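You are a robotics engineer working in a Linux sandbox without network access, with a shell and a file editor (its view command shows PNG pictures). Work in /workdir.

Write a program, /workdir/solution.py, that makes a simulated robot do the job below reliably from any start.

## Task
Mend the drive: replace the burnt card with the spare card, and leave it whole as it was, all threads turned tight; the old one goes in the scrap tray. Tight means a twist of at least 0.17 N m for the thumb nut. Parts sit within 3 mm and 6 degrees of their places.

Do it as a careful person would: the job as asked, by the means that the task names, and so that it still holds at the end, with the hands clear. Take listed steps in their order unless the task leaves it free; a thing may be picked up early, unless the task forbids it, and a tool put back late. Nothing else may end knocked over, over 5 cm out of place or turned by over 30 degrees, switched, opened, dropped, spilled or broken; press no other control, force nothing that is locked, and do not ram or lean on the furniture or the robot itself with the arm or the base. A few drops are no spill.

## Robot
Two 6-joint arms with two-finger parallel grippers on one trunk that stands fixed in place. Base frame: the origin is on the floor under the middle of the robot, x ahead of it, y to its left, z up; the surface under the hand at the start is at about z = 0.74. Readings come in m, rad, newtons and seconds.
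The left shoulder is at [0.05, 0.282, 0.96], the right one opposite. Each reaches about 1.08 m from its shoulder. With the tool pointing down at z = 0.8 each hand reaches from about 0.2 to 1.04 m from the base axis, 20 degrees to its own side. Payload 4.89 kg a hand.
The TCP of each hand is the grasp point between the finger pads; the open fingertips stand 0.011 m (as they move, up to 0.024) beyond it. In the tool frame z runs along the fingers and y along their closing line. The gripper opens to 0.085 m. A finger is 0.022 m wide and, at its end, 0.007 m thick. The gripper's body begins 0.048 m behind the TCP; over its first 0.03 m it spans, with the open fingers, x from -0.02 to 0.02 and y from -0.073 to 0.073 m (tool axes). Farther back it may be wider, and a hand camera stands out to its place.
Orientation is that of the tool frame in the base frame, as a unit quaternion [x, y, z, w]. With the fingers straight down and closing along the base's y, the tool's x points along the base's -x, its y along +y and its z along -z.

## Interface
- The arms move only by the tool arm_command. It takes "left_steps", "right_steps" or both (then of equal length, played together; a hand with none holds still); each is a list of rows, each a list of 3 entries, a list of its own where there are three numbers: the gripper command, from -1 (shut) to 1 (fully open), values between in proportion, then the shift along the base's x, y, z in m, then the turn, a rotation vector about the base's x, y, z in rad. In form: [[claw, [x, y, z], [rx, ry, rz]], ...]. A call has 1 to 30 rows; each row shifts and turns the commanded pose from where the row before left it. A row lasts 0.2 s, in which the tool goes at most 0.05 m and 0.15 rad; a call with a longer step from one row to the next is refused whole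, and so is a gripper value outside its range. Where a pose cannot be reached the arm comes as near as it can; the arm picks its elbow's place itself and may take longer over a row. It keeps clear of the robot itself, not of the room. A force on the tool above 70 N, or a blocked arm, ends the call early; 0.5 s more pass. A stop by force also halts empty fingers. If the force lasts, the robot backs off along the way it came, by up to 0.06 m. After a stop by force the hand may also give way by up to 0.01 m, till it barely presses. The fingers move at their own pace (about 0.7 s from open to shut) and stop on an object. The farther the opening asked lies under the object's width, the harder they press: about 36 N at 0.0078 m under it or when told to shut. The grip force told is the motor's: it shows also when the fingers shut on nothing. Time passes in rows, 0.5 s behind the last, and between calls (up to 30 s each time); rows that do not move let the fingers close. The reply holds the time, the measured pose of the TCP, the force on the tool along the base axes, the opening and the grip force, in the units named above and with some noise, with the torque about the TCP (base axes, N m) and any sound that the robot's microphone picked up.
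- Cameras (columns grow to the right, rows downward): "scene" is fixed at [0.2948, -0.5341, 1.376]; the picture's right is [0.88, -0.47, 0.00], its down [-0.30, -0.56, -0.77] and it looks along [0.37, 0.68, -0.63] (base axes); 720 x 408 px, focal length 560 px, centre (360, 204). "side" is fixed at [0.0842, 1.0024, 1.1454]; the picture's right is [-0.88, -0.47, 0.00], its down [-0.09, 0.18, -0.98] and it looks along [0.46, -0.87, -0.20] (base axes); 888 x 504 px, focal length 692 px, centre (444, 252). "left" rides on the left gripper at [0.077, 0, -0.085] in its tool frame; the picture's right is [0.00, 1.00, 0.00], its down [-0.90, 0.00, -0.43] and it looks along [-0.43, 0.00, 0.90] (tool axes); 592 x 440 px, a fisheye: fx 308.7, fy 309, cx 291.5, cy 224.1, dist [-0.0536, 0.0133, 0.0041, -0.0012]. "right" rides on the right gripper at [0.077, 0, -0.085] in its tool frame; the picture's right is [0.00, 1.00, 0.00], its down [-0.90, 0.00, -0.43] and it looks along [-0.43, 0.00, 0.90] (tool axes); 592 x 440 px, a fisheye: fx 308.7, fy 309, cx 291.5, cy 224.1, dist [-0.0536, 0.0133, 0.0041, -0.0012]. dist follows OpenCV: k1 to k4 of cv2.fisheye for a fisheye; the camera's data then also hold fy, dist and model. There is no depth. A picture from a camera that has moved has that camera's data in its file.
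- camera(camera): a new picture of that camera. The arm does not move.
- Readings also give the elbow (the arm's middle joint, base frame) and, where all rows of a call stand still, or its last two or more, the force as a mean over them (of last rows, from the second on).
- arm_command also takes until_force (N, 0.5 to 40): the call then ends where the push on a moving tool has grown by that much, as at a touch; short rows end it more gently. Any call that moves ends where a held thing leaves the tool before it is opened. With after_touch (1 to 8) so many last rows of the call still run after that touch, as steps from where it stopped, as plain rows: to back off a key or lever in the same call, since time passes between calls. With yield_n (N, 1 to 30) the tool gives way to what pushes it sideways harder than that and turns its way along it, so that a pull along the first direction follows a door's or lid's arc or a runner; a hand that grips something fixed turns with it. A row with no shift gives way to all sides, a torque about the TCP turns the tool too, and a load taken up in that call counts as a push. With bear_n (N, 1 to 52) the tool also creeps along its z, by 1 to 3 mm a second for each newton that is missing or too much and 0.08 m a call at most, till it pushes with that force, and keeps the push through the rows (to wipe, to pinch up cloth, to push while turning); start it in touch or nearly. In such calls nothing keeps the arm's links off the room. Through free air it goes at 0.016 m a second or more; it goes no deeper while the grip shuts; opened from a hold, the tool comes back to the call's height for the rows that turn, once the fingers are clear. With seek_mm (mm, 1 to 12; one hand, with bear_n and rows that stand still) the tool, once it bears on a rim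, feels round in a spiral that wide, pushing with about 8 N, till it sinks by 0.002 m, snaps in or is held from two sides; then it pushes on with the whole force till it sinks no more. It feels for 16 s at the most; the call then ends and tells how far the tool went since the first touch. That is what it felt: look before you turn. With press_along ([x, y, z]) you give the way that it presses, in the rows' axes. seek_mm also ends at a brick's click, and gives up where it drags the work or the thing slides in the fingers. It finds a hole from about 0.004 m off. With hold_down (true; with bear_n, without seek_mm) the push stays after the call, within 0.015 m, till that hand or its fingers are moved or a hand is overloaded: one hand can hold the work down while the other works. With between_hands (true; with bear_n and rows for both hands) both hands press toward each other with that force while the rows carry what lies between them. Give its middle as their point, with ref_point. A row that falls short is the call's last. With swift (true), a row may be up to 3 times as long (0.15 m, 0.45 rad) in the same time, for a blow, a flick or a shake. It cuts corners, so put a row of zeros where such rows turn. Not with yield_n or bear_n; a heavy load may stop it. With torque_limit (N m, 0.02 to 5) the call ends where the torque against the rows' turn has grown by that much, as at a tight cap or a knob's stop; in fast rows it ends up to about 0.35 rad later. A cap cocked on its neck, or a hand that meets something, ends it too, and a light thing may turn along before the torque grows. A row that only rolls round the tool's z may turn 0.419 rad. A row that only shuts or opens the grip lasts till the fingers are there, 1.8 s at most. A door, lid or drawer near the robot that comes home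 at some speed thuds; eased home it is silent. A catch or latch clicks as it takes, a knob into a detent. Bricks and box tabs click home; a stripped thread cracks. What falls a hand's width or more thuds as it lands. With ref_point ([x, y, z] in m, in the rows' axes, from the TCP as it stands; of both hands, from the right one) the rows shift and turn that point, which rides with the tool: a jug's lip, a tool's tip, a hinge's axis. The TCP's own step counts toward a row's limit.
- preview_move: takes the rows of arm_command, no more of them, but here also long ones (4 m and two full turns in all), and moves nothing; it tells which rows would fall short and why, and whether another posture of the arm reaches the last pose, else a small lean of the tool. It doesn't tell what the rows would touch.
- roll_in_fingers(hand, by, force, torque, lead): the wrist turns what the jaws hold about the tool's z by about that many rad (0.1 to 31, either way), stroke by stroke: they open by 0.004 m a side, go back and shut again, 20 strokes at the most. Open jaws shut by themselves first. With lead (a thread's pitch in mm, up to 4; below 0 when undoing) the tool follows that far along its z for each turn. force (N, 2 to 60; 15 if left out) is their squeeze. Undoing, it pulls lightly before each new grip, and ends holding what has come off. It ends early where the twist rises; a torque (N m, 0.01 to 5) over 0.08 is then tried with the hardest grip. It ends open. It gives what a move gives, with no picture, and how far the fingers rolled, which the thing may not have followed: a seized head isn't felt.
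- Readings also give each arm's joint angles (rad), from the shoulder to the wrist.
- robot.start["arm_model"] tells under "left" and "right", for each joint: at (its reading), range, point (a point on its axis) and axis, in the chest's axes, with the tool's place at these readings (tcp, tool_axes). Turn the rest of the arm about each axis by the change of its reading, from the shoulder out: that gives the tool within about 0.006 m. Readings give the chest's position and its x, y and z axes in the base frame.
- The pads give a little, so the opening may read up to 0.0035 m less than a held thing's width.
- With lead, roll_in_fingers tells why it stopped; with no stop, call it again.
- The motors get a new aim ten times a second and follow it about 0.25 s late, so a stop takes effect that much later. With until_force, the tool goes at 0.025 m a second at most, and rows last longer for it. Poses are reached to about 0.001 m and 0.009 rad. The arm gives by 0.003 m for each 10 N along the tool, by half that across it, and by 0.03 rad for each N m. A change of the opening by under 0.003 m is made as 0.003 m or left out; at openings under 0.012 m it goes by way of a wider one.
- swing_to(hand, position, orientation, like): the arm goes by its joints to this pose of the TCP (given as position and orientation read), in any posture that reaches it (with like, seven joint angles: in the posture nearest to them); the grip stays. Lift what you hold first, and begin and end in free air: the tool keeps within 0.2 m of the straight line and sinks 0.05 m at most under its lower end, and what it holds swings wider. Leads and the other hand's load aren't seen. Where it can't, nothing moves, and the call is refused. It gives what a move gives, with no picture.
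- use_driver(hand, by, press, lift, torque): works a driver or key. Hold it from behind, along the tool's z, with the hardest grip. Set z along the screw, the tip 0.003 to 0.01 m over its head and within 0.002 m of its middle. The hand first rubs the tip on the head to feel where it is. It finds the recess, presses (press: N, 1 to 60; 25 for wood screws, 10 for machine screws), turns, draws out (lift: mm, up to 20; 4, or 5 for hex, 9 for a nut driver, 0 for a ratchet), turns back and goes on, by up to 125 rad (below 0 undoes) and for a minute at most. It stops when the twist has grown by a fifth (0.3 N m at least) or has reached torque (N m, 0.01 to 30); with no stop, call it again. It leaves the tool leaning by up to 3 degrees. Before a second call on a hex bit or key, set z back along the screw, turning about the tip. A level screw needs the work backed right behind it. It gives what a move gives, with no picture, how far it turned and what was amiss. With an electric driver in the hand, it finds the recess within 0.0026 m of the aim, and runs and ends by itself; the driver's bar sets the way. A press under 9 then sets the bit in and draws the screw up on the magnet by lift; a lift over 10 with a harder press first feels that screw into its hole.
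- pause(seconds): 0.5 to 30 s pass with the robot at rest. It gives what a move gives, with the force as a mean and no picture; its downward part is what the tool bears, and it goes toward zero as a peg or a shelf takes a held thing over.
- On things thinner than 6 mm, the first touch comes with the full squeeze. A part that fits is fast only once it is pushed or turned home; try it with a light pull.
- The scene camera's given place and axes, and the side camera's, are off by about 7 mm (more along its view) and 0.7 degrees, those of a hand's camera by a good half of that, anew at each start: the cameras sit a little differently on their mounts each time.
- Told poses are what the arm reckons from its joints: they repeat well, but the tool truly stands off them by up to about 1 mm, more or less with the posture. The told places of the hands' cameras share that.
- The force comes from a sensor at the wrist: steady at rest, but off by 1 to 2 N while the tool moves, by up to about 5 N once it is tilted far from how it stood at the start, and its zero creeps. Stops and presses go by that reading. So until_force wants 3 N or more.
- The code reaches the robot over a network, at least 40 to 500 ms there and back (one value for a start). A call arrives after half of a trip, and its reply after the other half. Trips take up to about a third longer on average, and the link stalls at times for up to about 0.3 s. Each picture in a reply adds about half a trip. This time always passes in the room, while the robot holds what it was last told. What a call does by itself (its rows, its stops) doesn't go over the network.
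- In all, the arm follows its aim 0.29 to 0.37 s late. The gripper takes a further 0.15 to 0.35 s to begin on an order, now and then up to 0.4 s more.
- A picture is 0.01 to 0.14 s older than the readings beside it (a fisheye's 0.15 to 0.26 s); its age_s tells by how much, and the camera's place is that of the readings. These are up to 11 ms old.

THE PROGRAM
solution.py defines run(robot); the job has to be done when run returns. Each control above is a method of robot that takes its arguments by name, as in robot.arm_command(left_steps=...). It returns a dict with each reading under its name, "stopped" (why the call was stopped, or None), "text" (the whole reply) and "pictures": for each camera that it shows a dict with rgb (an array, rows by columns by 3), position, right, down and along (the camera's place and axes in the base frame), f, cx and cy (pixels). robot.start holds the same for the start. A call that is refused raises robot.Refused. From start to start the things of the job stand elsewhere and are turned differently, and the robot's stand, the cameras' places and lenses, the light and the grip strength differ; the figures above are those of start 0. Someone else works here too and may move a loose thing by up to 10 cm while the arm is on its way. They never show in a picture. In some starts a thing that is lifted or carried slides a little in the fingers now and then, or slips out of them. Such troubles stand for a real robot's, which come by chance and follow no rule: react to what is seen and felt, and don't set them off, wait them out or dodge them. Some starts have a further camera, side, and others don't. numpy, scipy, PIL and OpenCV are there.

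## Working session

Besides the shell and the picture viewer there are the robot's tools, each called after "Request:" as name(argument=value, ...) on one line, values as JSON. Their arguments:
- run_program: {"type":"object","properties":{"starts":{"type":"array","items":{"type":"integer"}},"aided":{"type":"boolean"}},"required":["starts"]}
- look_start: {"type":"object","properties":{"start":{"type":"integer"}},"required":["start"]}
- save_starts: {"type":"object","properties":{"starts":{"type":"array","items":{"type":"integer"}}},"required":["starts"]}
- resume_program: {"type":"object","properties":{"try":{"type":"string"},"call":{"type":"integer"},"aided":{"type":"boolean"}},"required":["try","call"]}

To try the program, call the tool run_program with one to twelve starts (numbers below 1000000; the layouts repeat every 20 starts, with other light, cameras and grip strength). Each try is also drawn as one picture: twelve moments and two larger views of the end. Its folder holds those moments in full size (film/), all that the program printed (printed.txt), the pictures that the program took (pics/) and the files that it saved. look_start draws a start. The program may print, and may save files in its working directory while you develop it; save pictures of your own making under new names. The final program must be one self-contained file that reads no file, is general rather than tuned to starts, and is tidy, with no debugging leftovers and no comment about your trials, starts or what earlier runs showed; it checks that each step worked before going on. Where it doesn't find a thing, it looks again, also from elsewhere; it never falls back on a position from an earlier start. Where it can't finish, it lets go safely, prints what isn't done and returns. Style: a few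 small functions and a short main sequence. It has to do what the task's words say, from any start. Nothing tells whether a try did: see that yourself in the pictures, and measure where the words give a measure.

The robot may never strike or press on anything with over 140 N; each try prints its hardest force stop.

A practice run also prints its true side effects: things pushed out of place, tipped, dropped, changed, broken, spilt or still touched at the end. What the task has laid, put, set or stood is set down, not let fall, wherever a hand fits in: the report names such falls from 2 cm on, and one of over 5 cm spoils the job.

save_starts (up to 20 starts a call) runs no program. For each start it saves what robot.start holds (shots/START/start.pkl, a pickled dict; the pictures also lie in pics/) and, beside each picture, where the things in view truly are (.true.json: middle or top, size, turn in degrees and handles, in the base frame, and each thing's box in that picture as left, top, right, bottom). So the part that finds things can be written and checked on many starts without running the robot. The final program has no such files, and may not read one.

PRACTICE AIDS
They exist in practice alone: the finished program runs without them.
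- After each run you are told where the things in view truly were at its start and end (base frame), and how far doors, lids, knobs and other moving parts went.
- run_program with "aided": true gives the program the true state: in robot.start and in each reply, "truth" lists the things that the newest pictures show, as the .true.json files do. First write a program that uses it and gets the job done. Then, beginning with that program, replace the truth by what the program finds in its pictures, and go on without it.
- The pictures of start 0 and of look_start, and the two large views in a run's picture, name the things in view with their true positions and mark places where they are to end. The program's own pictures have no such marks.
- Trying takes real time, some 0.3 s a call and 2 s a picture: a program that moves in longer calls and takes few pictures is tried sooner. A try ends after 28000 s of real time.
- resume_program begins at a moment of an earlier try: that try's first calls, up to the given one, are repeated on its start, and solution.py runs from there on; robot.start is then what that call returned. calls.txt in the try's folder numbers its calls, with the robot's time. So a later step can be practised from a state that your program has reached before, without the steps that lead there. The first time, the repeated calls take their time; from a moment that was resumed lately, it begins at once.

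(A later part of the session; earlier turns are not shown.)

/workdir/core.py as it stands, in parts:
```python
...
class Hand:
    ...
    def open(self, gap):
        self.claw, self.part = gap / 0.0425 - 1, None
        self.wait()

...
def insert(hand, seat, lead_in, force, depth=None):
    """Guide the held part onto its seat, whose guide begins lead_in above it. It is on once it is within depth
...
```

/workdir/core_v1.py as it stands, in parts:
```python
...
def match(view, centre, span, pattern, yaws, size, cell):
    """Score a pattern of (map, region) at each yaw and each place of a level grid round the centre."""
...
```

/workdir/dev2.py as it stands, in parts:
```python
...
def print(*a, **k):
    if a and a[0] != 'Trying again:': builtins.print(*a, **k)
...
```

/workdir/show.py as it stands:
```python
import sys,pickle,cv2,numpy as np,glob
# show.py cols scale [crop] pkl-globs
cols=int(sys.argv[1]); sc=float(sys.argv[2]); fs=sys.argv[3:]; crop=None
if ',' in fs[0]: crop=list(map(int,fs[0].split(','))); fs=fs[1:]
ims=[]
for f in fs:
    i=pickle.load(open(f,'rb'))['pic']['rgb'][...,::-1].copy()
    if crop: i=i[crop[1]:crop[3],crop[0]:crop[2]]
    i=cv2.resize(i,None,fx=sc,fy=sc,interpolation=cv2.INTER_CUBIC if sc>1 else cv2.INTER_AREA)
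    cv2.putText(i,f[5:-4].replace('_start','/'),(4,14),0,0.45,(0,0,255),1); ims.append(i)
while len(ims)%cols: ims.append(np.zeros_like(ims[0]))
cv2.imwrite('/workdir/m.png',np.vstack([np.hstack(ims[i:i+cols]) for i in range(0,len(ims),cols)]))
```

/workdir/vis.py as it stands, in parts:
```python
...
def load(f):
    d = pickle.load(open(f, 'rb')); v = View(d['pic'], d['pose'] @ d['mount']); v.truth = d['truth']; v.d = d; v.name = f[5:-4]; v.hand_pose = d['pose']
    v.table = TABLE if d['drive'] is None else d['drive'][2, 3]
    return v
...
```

```bash
cd /workdir; for f in runs/028*/log.txt; do echo -n "${f:14:2}: "; grep -h "RESULT" $f | grep "nut\|shuttle" | sed 's/.*RESULT //; s/DROP [a-z_]* [0-9.]* //; s/[][(),'"'"']//g; s/nut_//; s/shuttle/sh/' | cut -c1-60 | paste -sd'|'; done; echo; for f in runs/028*/log.txt; do echo -n "${f:14:2}: "; grep -h "RESULT" $f | grep -v "nut\|shuttle" | sed 's/.*RESULT //; s/DROP [a-z_]* //; s/[][(),'"'"']//g; s/FAILED [a-z ]*/FAIL /' | cut -c1-60 | paste -sd'|'; done
```

```text
60: off ok 198 0 -109 86 0 2|sh ok 265 -86 -136 7 180 5|sh ok 98 -102 0 7 0 2|off ok 200 -69 110 7 0 2
62: off ok 321 -129 -85 6 180 4|sh ok 121 -74 -89 6 0 3|sh ok 220 -98 -108 6 180 4|off ok 188 -83 111 6 0 2
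64: off ok 220 -94 -106 5 0 2|sh ok 264 -180 -184 5 180 4|sh ok 128 -82 -145 5 0 2|off ok 233 -69 200 11 90 2
66: off ok 346 -70 -111 7 180 4|sh ok 76 -16 -106 81 0 2|sh ok 270 -107 -198 7 180 5|off ok 291 -80 -39 7 180 3|on ok 202 -145 -114 7 180 2
68: off ok 193 -79 -112 6 0 2|sh ok 94 0 -110 85 0 2|sh ok 90 -113 -91 6 0 2|off ok 287 -94 109 6 180 3|on ok 340 -199 -105 6 180 4
69: off ok 241 -107 -71 6 0 3|sh FAILED the right arm does not get to its place 848 -66 -1|off ok 208 0 110 85 0 2
70: off ok 311 0 110 80 0 3|sh ok 196 -85 -78 6 180 3|sh ok 220 -61 -197 6 180 3|off ok 236 -100 -111 6 0 2|on ok 291 -208 -121 12 90 3
72: off ok 194 -12 -111 84 41 2|sh ok 98 -101 13 7 0 2|sh ok 195 -99 -107 7 180 3|off ok 234 -100 -109 7 0 2|on ok 309 -75 42 7 180 3
73: off ok 220 -132 -107 6 0 2|sh ok 177 -95 -146 12 90 3|sh ok 242 -32 -160 6 180 4|off ok 312 -88 109 6 180 3
75: off ok 184 -21 -110 80 0 2|sh ok 91 -64 -78 6 0 2|sh ok 108 -65 -90 6 0 2|off ok 301 -102 92 6 180 3|on ok 330 -149 79 6 180 4
77: off ok 700 -86 -58 6 180 3|sh ok 97 -79 -130 6 0 2|sh ok 1415 -130 -87 6 0 7|off ok 522 -77 195 12 90 6|on ok 544 -99 90 6 0 2
79: off ok 228 -97 -107 6 0 2|sh ok 287 -103 -165 6 180 4|sh ok 236 -43 -140 9 23 5|off ok 228 -91 104 6 0 2

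60: cover_off ok 93 0.044 0 1 81 0 2|scrap ok 145 0.35 -77 175 6 90 2|spare FAIL 3268 0.2 13 0 35 119 8|cover_on FAIL 168 0.267 -92 -7 14 180 2
62: cover_off FAIL 162 0.053 -105 -21 13 180 2
64: cover_off ok 112 0.193 -158 -1 12 0 2|scrap ok 159 0.203 -73 0 6 90 2|spare ok 361 0.109 -162 -216 5 90 3|cover_on FAIL 142 0.131 -280 16 12 180 2
66: cover_off ok 112 0.115 -69 1 24 2 2|scrap ok 175 0.413 -115 343 6 90 3|spare ok 331 0.179 -10 -183 7 90 3|cover_on ok 94 0.243 -170 4 14 0 2
68: cover_off ok 109 0.245 -191 0 13 0 2|scrap ok 140 0.058 -83 -119 6 90 2|spare ok 146 0.048 11 -185 30 1 2|cover_on ok 112 0.107 -266 -3 13 0 2
69: cover_off ok 104 0.173 -114 7 13 0 2|scrap FAIL 139 0.44 -294 347 6 90 2|spare FAIL 471  8|cover_on ok 113 0.2 -79 -4 18 3 2
70: cover_off ok 151 0.233 -170 0 13 0 3|scrap ok 145 0.146 -72 -49 6 90 2|spare FAIL 894 0.05 -159 -224 35 29 4|cover_on ok 106 0.181 -164 0 13 0 2
72: cover_off ok 150 0.209 -171 1 14 0 3|scrap FAIL 1248 0.319 -108 147 6 90 9|spare ok 162 0.032 -50 -212 31 1 2|cover_on ok 182 0.085 -147 0 14 0 3
73: cover_off FAIL 171 0.039 1 1 100 0 2
75: cover_off ok 107 0.154 -109 -1 18 3 2|scrap ok 137 0.153 -100 -30 6 90 2|spare ok 145 0.205 -69 -111 6 90 2|cover_on ok 108 0.06 -246 -1 13 0 2
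77: cover_off ok 143 0.115 -66 1 21 11 3|scrap ok 136 0.203 -86 38 6 90 2|spare FAIL 418 0.188 -177 -47 6 90 2|cover_on ok 262 0.19 -75 40 20 5 3
79: cover_off FAIL 186 0.049 -169 -22 13 180 2
```

```bash
cd /workdir; show(){ awk -v pat="$2" '$0~pat{p=1} p&&/RESULT/{exit} p' runs/028_start$1/log.txt | grep -v "^ \|Traceback\|^$\| search " | head -${3:-12} | cut -c1-150; }; echo == 75; show 75 "DROP plug_spare" 12 | grep -v "^[0-9]*     "; echo == 70;  show 70 "DROP plug_spare" 60 | grep -v "^[0-9]*     " | tail -12; echo == 77;  show 77 "DROP plug_spare" 90 | grep -v "^[0-9]*     " | tail -14; echo == 72; show 72 "DROP scrap" 20
```

```text
== 75
1075 EVENT DROP plug_spare 0.205 ([-69, -111, 6], 90)
1075 EVENT 1075 the spare card slipped out of the fingers
1100 inspect 95 CARD [ 610.4 -131.5  745.5] -0.1 tilt 0 0.56 12.1 ('spare card', [0.54, -0.211, 0.746], -148.0, 90)
1124 heard pop
1149 heard snap
1153 inserted card [  0.2  -7.   -5.1  17.  -19.8   5. ]
== 70
left_elbow: [0.
2233 ^^^^^^^^^^^^^^^^^^^^^^^^^^^^^
<run_path>.Failed: the right arm does not get to its place
2240 MOVE FAILED [ 0.34 -0.21  0.82] [ 0.34 -0.2   0.84] -2.5954619250828213 [0.48 0.12 0.   2.46 2.5  1.9  3.06] time: 2240.0
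left_position: [0.5009, 0.4595, 1.0602]
left_orientation: [0.0, 1.0, 0.002, 0.001]
left_wrist_force: [1.6, 0.6, -0.1]
left_wrist_torque: [-0.09, 0.21, 0.05]
left_finger_gap: 0.0542
left_grasp_force: 0.1
left_joint angles: [-0.396, -0.148, 0.0, 1.92, 1.775, 1.574, -0.394]
left_elbow: [0.
== 77
3430 inspect 319 HOLDER [ 795.8 -148.4  742.7] -1.4 tilt 0 0.43 8.1 ('thumb nut', [0.52, -0.068, 0.746], -46.0, 0)
3460 inspect 324 HOLDER [620.6 -47.6 739.7] 9.9 tilt 23 0.39 8.3 ('thumb nut', [0.52, -0.068, 0.746], -46.0, 0)
3482 inspect 327 HOLDER [626.4 244.3 735.9] -179.8 tilt 0 0.72 2.9 ('burnt card', [0.63, 0.255, 0.75], -90.0, 90)
3506 MOVE FAILED [0.56 0.08 0.89] [0.64 0.24 0.83] -3.1389555255838113 [0.61 0.88 0.   0.89 1.32 1.6  3.06] time: 3506.5
left_position: [0.5002, 0.4597, 1.0594]
left_orientation: [0.001, 1.0, 0.0, 0.002]
left_wrist_force: [0.4, 2.1, 1.3]
left_wrist_torque: [-0.29, 0.07, 0.01]
left_finger_gap: 0.0545
left_grasp_force: 0.2
left_joint angles: [-0.4, -0.15, 0.0, 1.925, 1.778, 1.569, -0.401]
left_elbow: [0.004
3506 ^^^^^^^^^
<run_path>.Failed: the right arm does not get to its place
== 72
1000 EVENT DROP scrap_card 0.319 ([-108, 147, 6], 90)
1000 EVENT 1000 the card slipped out of the fingers
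1031 inspect 86 TRAY [594.1 280.7 739.7] -90.0 tilt 0 0.88 4.5 ('scrap tray', [0.594, 0.28, 0.754], -90.0, 0)
1038 check_tray False
1064 inspect 91 burnt card0.022 [512.6 195.5 739.7] -7.7 tilt 0 0.95 12.9 ('burnt card', [0.501, 0.197, 0.746], -98.0, 90)
1083     close_on [6] False [-96.8 145.   27.6] [1.2 0.5 1.4]
1092 check_tray True
1097     set_down [3] True [-19.4 230.4  54.7] [0.6 0.9 0.2]
1097 EVENT 1097 the burnt card does not come to rest at its place
1120 inspect 96 TRAY [593.8 280.5 739.7] -89.9 tilt 0 0.68 14.3 ('scrap tray', [0.594, 0.28, 0.754], -90.0, 0)
1157 inspect 100 TRAY [684.1 263.  742.6] 90.1 tilt 2 0.43 14.9 ('scrap tray', [0.594, 0.28, 0.754], -90.0, 0)
1196 inspect 104 TRAY [603.3 119.6 739.7] -90.3 tilt 0 0.46 16.2 ('thumb nut', [0.507, 0.147, 0.746], 149.0, 0)
1228 inspect 107 TRAY [593.9 271.3 739.7] 90.0 tilt 0 0.55 17.2 ('scrap tray', [0.594, 0.28, 0.754], -90.0, 0)
1294 inspect 114 TRAY [603.6 -28.8 739.7] -90.1 tilt 0 0.48 17.3 ('burnt card', [0.594, -0.033, 0.868], -90.0, 90)
1334 inspect 118 TRAY [ 599.7 -127.5  739.7] 0.8 tilt 3 0.34 14.6 ('card holder', [0.567, -0.169, 0.751], -85.0, 0)
1368 check_tray True
1374 check_tray True
1379     set_down [3] True [-20.5 230.9  55.1] [1.3 0.5 1.1]
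1379 EVENT 1379 the burnt card does not come to rest at its place
1402 inspect 125 TRAY [593.7 280.2 739.7] -90.0 tilt 1 0.65 14.2 ('scrap tray', [0.594, 0.28, 0.754], -90.0, 0)
```

```bash
cd /workdir; cat > w5.py <<'E'
import re,glob,sys,collections,numpy as np
true=collections.defaultdict(list); false=collections.defaultdict(list)
kind={'NUT':'thumb nut','COV':'fan cover','TRA':'scrap tray','HOL':'card holder','bur':'burnt card','spa':'spare card'}
for lg in sorted(glob.glob(sys.argv[1])):
    for l in open(lg):
        m=re.match(r"\d+ inspect (\d+) (.+?) \[(.*?)\] (\S+) tilt (\d+) (\S+) \S+ \('(.*?)', \[(.*?)\], (\S+), (\d+)\)",l)
        if not m: continue
        n,k,p,yaw,tl,sh,name,c,_,tt=m.groups(); p=np.array(p.split(),float)/1000; c=np.array(c.split(','),float)
        want=kind.get(k[:3]) or 'spare card'; d=np.linalg.norm(p[:2]-c[:2])
        ok=(name==want or k=='CARD_IN_HOLDER' and name=='card holder') and d<(0.006 if 'card' not in k.lower() else 0.016)
        (true if ok else false)[k].append((float(sh),lg[14:16]+'/'+n+('t'+tt if ok else name[:6])))
for k in sorted(set(true)|set(false)):
    print(k,len(true[k]),'low true:',*[f'{s:.2f}:{w}' for s,w in sorted(true[k])[:7]]); print('    ',len(false[k]),'high false:',*[f'{s:.2f}:{w}' for s,w in sorted(false[k])[::-1][:7]])
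E
python w5.py 'runs/028*/log.txt'; grep -n "DROP\|RESULT\|EVENT" runs/028_start77/log.txt | cut -c1-110 | sed -n 1,32p
```

```text
CARD 1 low true: 0.75:70/170t26
     2 high false: 0.56:75/95spare  0.38:60/102spare 
CARD_IN_HOLDER 29 low true: 0.52:60/304t0 0.53:64/101t0 0.55:60/175t0 0.56:70/129t0 0.57:60/139t0 0.57:60/241t0 0.58:60/106t0
     44 high false: 0.44:70/158thumb  0.42:70/135fan co 0.40:60/225fan co 0.40:60/189fan co 0.39:70/120card h 0.39:60/156fan co 0.38:70/147burnt 
COVER 42 low true: 0.70:60/71t0 0.74:60/76t0 0.75:70/84t0 0.76:77/266t11 0.78:77/347t0 0.79:68/100t0 0.79:77/342t5
     6 high false: 0.24:62/84burnt  0.23:73/83fan co 0.19:79/84burnt  0.17:77/337burnt  0.17:60/344spare  0.14:60/348burnt 
HOLDER 2 low true: 0.97:64/109t0 0.99:66/137t0
     5 high false: 0.72:77/327burnt  0.43:77/319thumb  0.43:77/316thumb  0.41:77/313thumb  0.39:77/324thumb 
NUT 120 low true: 0.59:77/31t0 0.64:77/132t0 0.66:77/174t0 0.66:77/355t0 0.66:77/96t0 0.67:77/351t0 0.68:77/256t0
     17 high false: 0.53:69/75thumb  0.45:77/41scrap  0.42:66/58burnt  0.42:66/158spare  0.39:72/54fan co 0.37:70/74scrap  0.36:79/30burnt 
NUT_ON_RIM 9 low true: 0.73:77/244t90 0.75:77/238t90 0.77:77/232t90 0.78:73/34t90 0.78:77/250t90 0.84:60/43t90 0.84:70/28t92
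     59 high false: 0.57:69/41card h 0.56:69/96thumb  0.54:69/70thumb  0.53:69/101thumb  0.52:77/125scrap  0.52:69/67thumb  0.51:77/376burnt 
NUT_UPTURNED 26 low true: 0.79:62/55t180 0.80:66/78t180 0.81:62/60t180 0.81:77/25t180 0.82:72/247t180 0.85:62/22t180 0.85:75/113t180
     2 high false: 0.42:77/196scrap  0.34:77/118scrap 
TRAY 27 low true: 0.60:72/163t0 0.64:72/154t0 0.65:72/125t0 0.65:72/128t0 0.67:72/186t0 0.68:72/96t0 0.69:72/212t0
     16 high false: 0.55:72/107scrap  0.54:72/143burnt  0.53:72/194scrap  0.52:72/136scrap  0.50:72/133thumb  0.48:72/159thumb  0.48:72/114burnt 
burnt card0.022 2 low true: 0.95:66/112t90 0.95:72/91t90
     0 high false:
burnt card0.04 7 low true: 0.77:77/287t90 0.81:64/90t90 0.91:60/92t90 0.91:70/111t90 0.92:68/85t90 0.93:69/142t90 0.95:75/85t90
     0 high false:
spare card0.022 1 low true: 0.79:66/132t90
     0 high false:
spare card0.04 2 low true: 0.73:77/308t90 0.93:64/104t90
     22 high false: 0.62:66/129card h 0.44:60/314card h 0.43:60/248thumb  0.42:60/169thumb  0.42:60/112thumb  0.41:60/185card h 0.40:70/167scrap 
20:209 EVENT DROP take_off_nut 0.052 ([-86, -58, 6], 180)
21:209 EVENT 209 the thumb nut slipped out of the fingers
33:325 EVENT 325 the thumb nut had to be set upright
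98:776 RESULT nut_off ok 700 ['DROP take_off_nut 0.052 ([-86, -58, 6], 180)'] 3
105:814 EVENT DROP shuttle 0.254 ([-79, -130, 6], 0)
106:814 EVENT 814 the thumb nut slipped out of the fingers
114:873 RESULT shuttle ok 97 ['DROP shuttle 0.254 ([-79, -130, 6], 0)'] 2
121:911 EVENT DROP shuttle 0.249 ([-130, -87, 6], 0)
122:911 EVENT 911 the thumb nut slipped out of the fingers
128:948 EVENT 948 something is in the way of the thumb nut
134:980 EVENT 980 something is in the way of the thumb nut
140:1013 EVENT 1013 something is in the way of the thumb nut
199:1382 EVENT 1382 something is in the way of the thumb nut
266:1841 EVENT 1841 something is in the way of the thumb nut
331:2288 RESULT shuttle ok 1415 ['DROP shuttle 0.249 ([-130, -87, 6], 0)'] 7
345:2421 EVENT DROP take_off_nut 0.117 ([-77, 195, 12], 90)
346:2421 EVENT 2421 the thumb nut slipped out of the fingers
365:2608 EVENT 2608 something is in the way of the thumb nut
371:2649 EVENT 2649 something is in the way of the thumb nut
377:2710 EVENT 2710 something is in the way of the thumb nut
383:2754 EVENT 2754 the thumb nut slipped out of the fingers
392:2810 RESULT nut_off ok 522 ['DROP take_off_nut 0.117 ([-77, 195, 12], 90)'] 6
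395:2844 EVENT DROP take_off_cover 0.115 ([-66, 1, 21], 11)
396:2844 EVENT 2844 the fan cover slipped out of the fingers
400:2892 EVENT 2892 the fan cover slipped out of the fingers
407:2953 RESULT cover_off ok 143 ['DROP take_off_cover 0.115 ([-66, 1, 21], 11)'] 3
415:2998 EVENT DROP scrap_card 0.203 ([-86, 38, 6], 90)
416:2998 EVENT 2998 the card slipped out of the fingers
430:3097 RESULT scrap ok 136 ['DROP scrap_card 0.203 ([-86, 38, 6], 90)'] 2
448:3291 EVENT DROP plug_spare 0.188 ([-177, -47, 6], 90)
449:3291 EVENT 3291 the spare card slipped out of the fingers
492:3520 RESULT spare FAILED the right arm does not get to its place 418 ['DROP plug_spare 0.188 ([-177, -47, 
```

```bash
cd /workdir; sed -n '123,140p;346,384p;449,470p' runs/028_start77/log.txt | grep -v " search " | cut -c1-150; ls runs/028_start77/*.pkl | sed -n '28,32p;40,44p' | xargs -n1 basename | paste -sd' '; python show.py 3 0.7 runs/028_start77/030_*.pkl runs/028_start77/044_*.pkl runs/028_start77/231_*.pkl runs/028_start77/243_*.pkl runs/028_start77/307_*.pkl runs/028_start77/309_*.pkl
```

```text
935 inspect 84 NUT [479.  -37.3 739.7] 0.0 tilt 0 0.69 8.6 ('thumb nut', [0.479, -0.037, 0.746], -24.0, 0)
948     close_on [6] True [-128.8  -85.9   44.5] [-0.7  0.6  1.3]
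948 EVENT 948 something is in the way of the thumb nut
966 inspect 88 NUT [479.  -37.4 739.7] -0.0 tilt 0 0.73 8.5 ('thumb nut', [0.479, -0.037, 0.746], -24.0, 0)
980     close_on [6] True [-128.4  -87.5   44.7] [-0.8  0.8  1. ]
980 EVENT 980 something is in the way of the thumb nut
998 inspect 92 NUT [478.9 -37.5 739.7] -0.0 tilt 0 0.73 9.4 ('thumb nut', [0.479, -0.037, 0.746], -24.0, 0)
1013     close_on [6] True [-129.5  -87.    44.2] [-1.1  0.4  1.5]
1013 EVENT 1013 something is in the way of the thumb nut
2421 EVENT 2421 the thumb nut slipped out of the fingers
2447 inspect 218 NUT [592.9 144.7 813.2] -2.1 tilt 0 0.28 4.9 ('fan cover', [0.609, 0.05, 0.82], -90.0, 0)
2468 inspect 222 NUT_ON_RIM [645.5 302.  741.8] -155.8 tilt 18 0.46 23.8 ('scrap tray', [0.614, 0.252, 0.754], -158.0, 0)
2504 inspect 225 NUT_ON_RIM [647.7 304.2 739.7] -1.1 tilt 0 0.36 27.5 ('scrap tray', [0.614, 0.252, 0.754], -158.0, 0)
2545 inspect 228 NUT_ON_RIM [605.3 278.7 739.7] -157.0 tilt 23 0.39 26.9 ('scrap tray', [0.614, 0.252, 0.754], -158.0, 0)
2587 inspect 232 NUT_ON_RIM [532.7 247.2 739.7] 122.1 tilt 7 0.77 9.8 ('thumb nut', [0.532, 0.245, 0.752], 31.0, 90)
2608     close_on [6] True [-80.3 194.5  47.2] [0.  1.8 0.7]
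2608 EVENT 2608 something is in the way of the thumb nut
2630 inspect 238 NUT_ON_RIM [532.2 246.9 739.7] 121.9 tilt 6 0.75 8.7 ('thumb nut', [0.532, 0.245, 0.752], 31.0, 90)
2649     close_on [6] True [-79.3 194.7  47.6] [-1.2  0.8  1.5]
2649 EVENT 2649 something is in the way of the thumb nut
2670 inspect 244 NUT_ON_RIM [535.5 248.8 739.7] 121.7 tilt 23 0.73 28.4 ('thumb nut', [0.532, 0.245, 0.752], 31.0, 90)
2710     close_on [6] True [-83.5 191.9  30.6] [-0.8  2.  -1.4]
2710 EVENT 2710 something is in the way of the thumb nut
2732 inspect 250 NUT_ON_RIM [534.2 247.4 739.7] 121.8 tilt 15 0.78 8.5 ('thumb nut', [0.532, 0.245, 0.752], 31.0, 90)
2752     close_on [6] True [-80.5 194.   28.6] [0.2 1.2 0.8]
2754 EVENT 2754 the thumb nut slipped out of the fingers
2758 STOPPED stopped in row 17 (right hand): the held thing left the tool; the commanded pose is now the measured one
3291 EVENT 3291 the spare card slipped out of the fingers
3324 inspect 308 spare card0.04 [420.9   8.  739.7] 152.6 tilt 0 0.73 18.6 ('spare card', [0.432, 0.003, 0.746], -117.0, 90)
3351     close_on [6] False [-188.2  -41.9   27.1] [-0.7  1.4 -0.1]
3364     set_down [3] True [-156.3 -219.5   28.1] [-0.7  1.2 -0.1]
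3386 inspect 313 HOLDER [ 800.7 -140.3  743.1] 0.9 tilt 4 0.41 7.6 ('thumb nut', [0.52, -0.068, 0.746], -46.0, 0)
3407 inspect 316 HOLDER [805.2 -97.5 742.2] -1.3 tilt 4 0.43 9.1 ('thumb nut', [0.52, -0.068, 0.746], -46.0, 0)
3430 inspect 319 HOLDER [ 795.8 -148.4  742.7] -1.4 tilt 0 0.43 8.1 ('thumb nut', [0.52, -0.068, 0.746], -46.0, 0)
3460 inspect 324 HOLDER [620.6 -47.6 739.7] 9.9 tilt 23 0.39 8.3 ('thumb nut', [0.52, -0.068, 0.746], -46.0, 0)
3482 inspect 327 HOLDER [626.4 244.3 735.9] -179.8 tilt 0 0.72 2.9 ('burnt card', [0.63, 0.255, 0.75], -90.0, 90)
3494     close_on [6] False [-156.4 -236.1   22.3] [-4.7  2.6 -1.7]
3506 MOVE FAILED [0.56 0.08 0.89] [0.64 0.24 0.83] -3.1389555255838113 [0.61 0.88 0.   0.89 1.32 1.6  3.06] time: 3506.5
left_position: [0.5002, 0.4597, 1.0594]
left_orientation: [0.001, 1.0, 0.0, 0.002]
027_r_locate.pkl 028_r_inspect.pkl 029_r_inspect.pkl 030_r_inspect.pkl 031_r_locate.pkl 039_r_inspect.pkl 040_r_inspect.pkl 041_r_inspect.pkl 042_r_inspect.pkl 043_r_inspect.pkl
```

View /workdir/m.png

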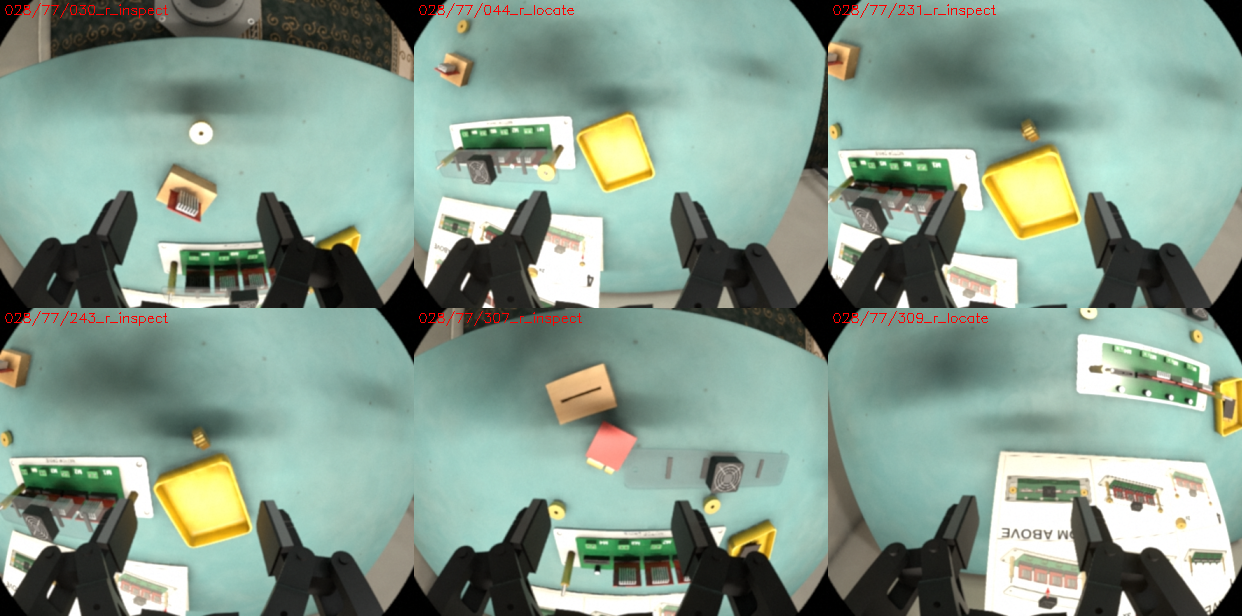

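```bash
cd /workdir; cat > w6.py <<'E'
import re,glob,sys,collections,numpy as np
res=collections.defaultdict(list); sh=collections.defaultdict(list)
for lg in sorted(glob.glob('runs/02[18]*/log.txt')):
    last=[]
    for l in open(lg):
        m=re.match(r"\d+ search \d+ (.*?) ([\d.]+) \[(.*)\]",l)
        if m: last=(last+[(float(m.group(2)),np.array(m.group(3).split(),float))])[-3:]; continue
        m=re.match(r"\d+ inspect (\d+) (.+?) \[(.*?)\] (\S+) tilt (\d+) (\[.*?\]|\S+) ",l)
        if m:
            s=max(map(float,m.group(6).strip('[]').split())); p=np.array(m.group(3).split(),float)
            c=[a for a,q in last if np.linalg.norm(q-p[:2])<25]
            if c and s>0.66: res[m.group(2)].append(max(c))
            if m.group(2)=='CARD_IN_HOLDER' and s>0.5: sh[0].append(s)
            last=[]
for k,v in res.items(): print(k,len(v),sorted(v)[:14],np.median(v))
print(sorted(sh[0]))
E
python w6.py; grep -n "drive nut\|RESULT" runs/028_start72/log.txt | cut -c1-80 | tail -5; python - <<'E'
import sys; sys.path.insert(0,'/workdir')
from vis import *
last=None
for f in sorted(glob.glob('runs/028_start72/*.pkl'))[78:]:
    d=pickle.load(open(f,'rb')); T=[(np.round(t['centre'],2).tolist(),t['tilt']) for t in d['truth'] if t['name']=='thumb nut' and 'centre' in t and t['centre'][1]>0.05]
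    if T and T!=last: print(f[17:],T); last=T
E
```

```text
TRAY 35 [0.96, 0.96, 0.96, 0.96, 0.96, 0.96, 0.97, 0.97, 0.97, 0.97, 0.97, 0.97, 0.97, 0.97] 0.97
CARD_IN_HOLDER 32 [0.8, 0.83, 0.83, 0.83, 0.83, 0.83, 0.84, 0.84, 0.85, 0.87, 0.9, 0.9, 0.9, 0.91] 0.925
COVER 41 [0.62, 0.63, 0.64, 0.65, 0.67, 0.67, 0.68, 0.68, 0.72, 0.72, 0.73, 0.73, 0.74, 0.74] 0.76
NUT 114 [0.47, 0.67, 0.67, 0.68, 0.72, 0.82, 0.83, 0.83, 0.85, 0.85, 0.89, 0.89, 0.89, 0.9] 0.93
NUT_UPTURNED 27 [0.89, 0.9, 0.9, 0.9, 0.9, 0.91, 0.91, 0.92, 0.92, 0.92, 0.92, 0.92, 0.92, 0.92] 0.92
NUT_ON_RIM 9 [0.69, 0.72, 0.77, 0.81, 0.83, 0.84, 0.85, 0.86, 0.87] 0.83
burnt card0.04 7 [0.72, 0.74, 0.8, 0.83, 0.83, 0.84, 0.86] 0.83
spare card0.04 2 [0.81, 0.82] 0.815
HOLDER 3 [0.67, 0.94, 0.96] 0.94
burnt card0.022 2 [0.83, 0.85] 0.84
spare card0.022 1 [0.72] 0.72
[0.52, 0.53, 0.55, 0.56, 0.57, 0.57, 0.58, 0.58, 0.59, 0.82, 0.9, 0.91, 0.91, 0.91, 0.91, 0.92, 0.92, 0.93, 0.94, 0.94, 0.94, 0.94, 0.94, 0.94, 0.95, 0.95, 0.95, 0.95, 0.96, 0.97, 0.97, 0.97, 0.97, 0.97, 0.97, 0.97, 0.98, 0.98, 0.99, 0.99, 0.99]
116:953 RESULT cover_off ok 150 ['DROP take_off_cover 0.209 ([-171, 1, 14], 0)']
273:2210 RESULT scrap FAILED the burnt card does not come to rest at its place 1
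294:2372 RESULT spare ok 162 ['DROP plug_spare 0.032 ([-50, -212, 31], 1)'] 2
315:2555 RESULT cover_on ok 182 ['DROP put_on_cover 0.085 ([-147, 0, 14], 0)'] 3
345:2864 RESULT nut_on ok 309 ['DROP put_on_nut 0.16 ([-75, 42, 7], 180)'] 3
078_l_inspect.pkl [([0.15, 1.19, 0.01], 90), ([0.51, 0.16, 0.75], 0)]
091_l_check_tray.pkl [([0.15, 1.19, 0.01], 90), ([0.51, 0.15, 0.75], 0)]
242_r_dropped.pkl [([0.15, 1.19, 0.01], 90), ([0.53, 0.09, 0.75], 180)]
248_r_locate.pkl [([0.15, 1.19, 0.01], 90)]
```

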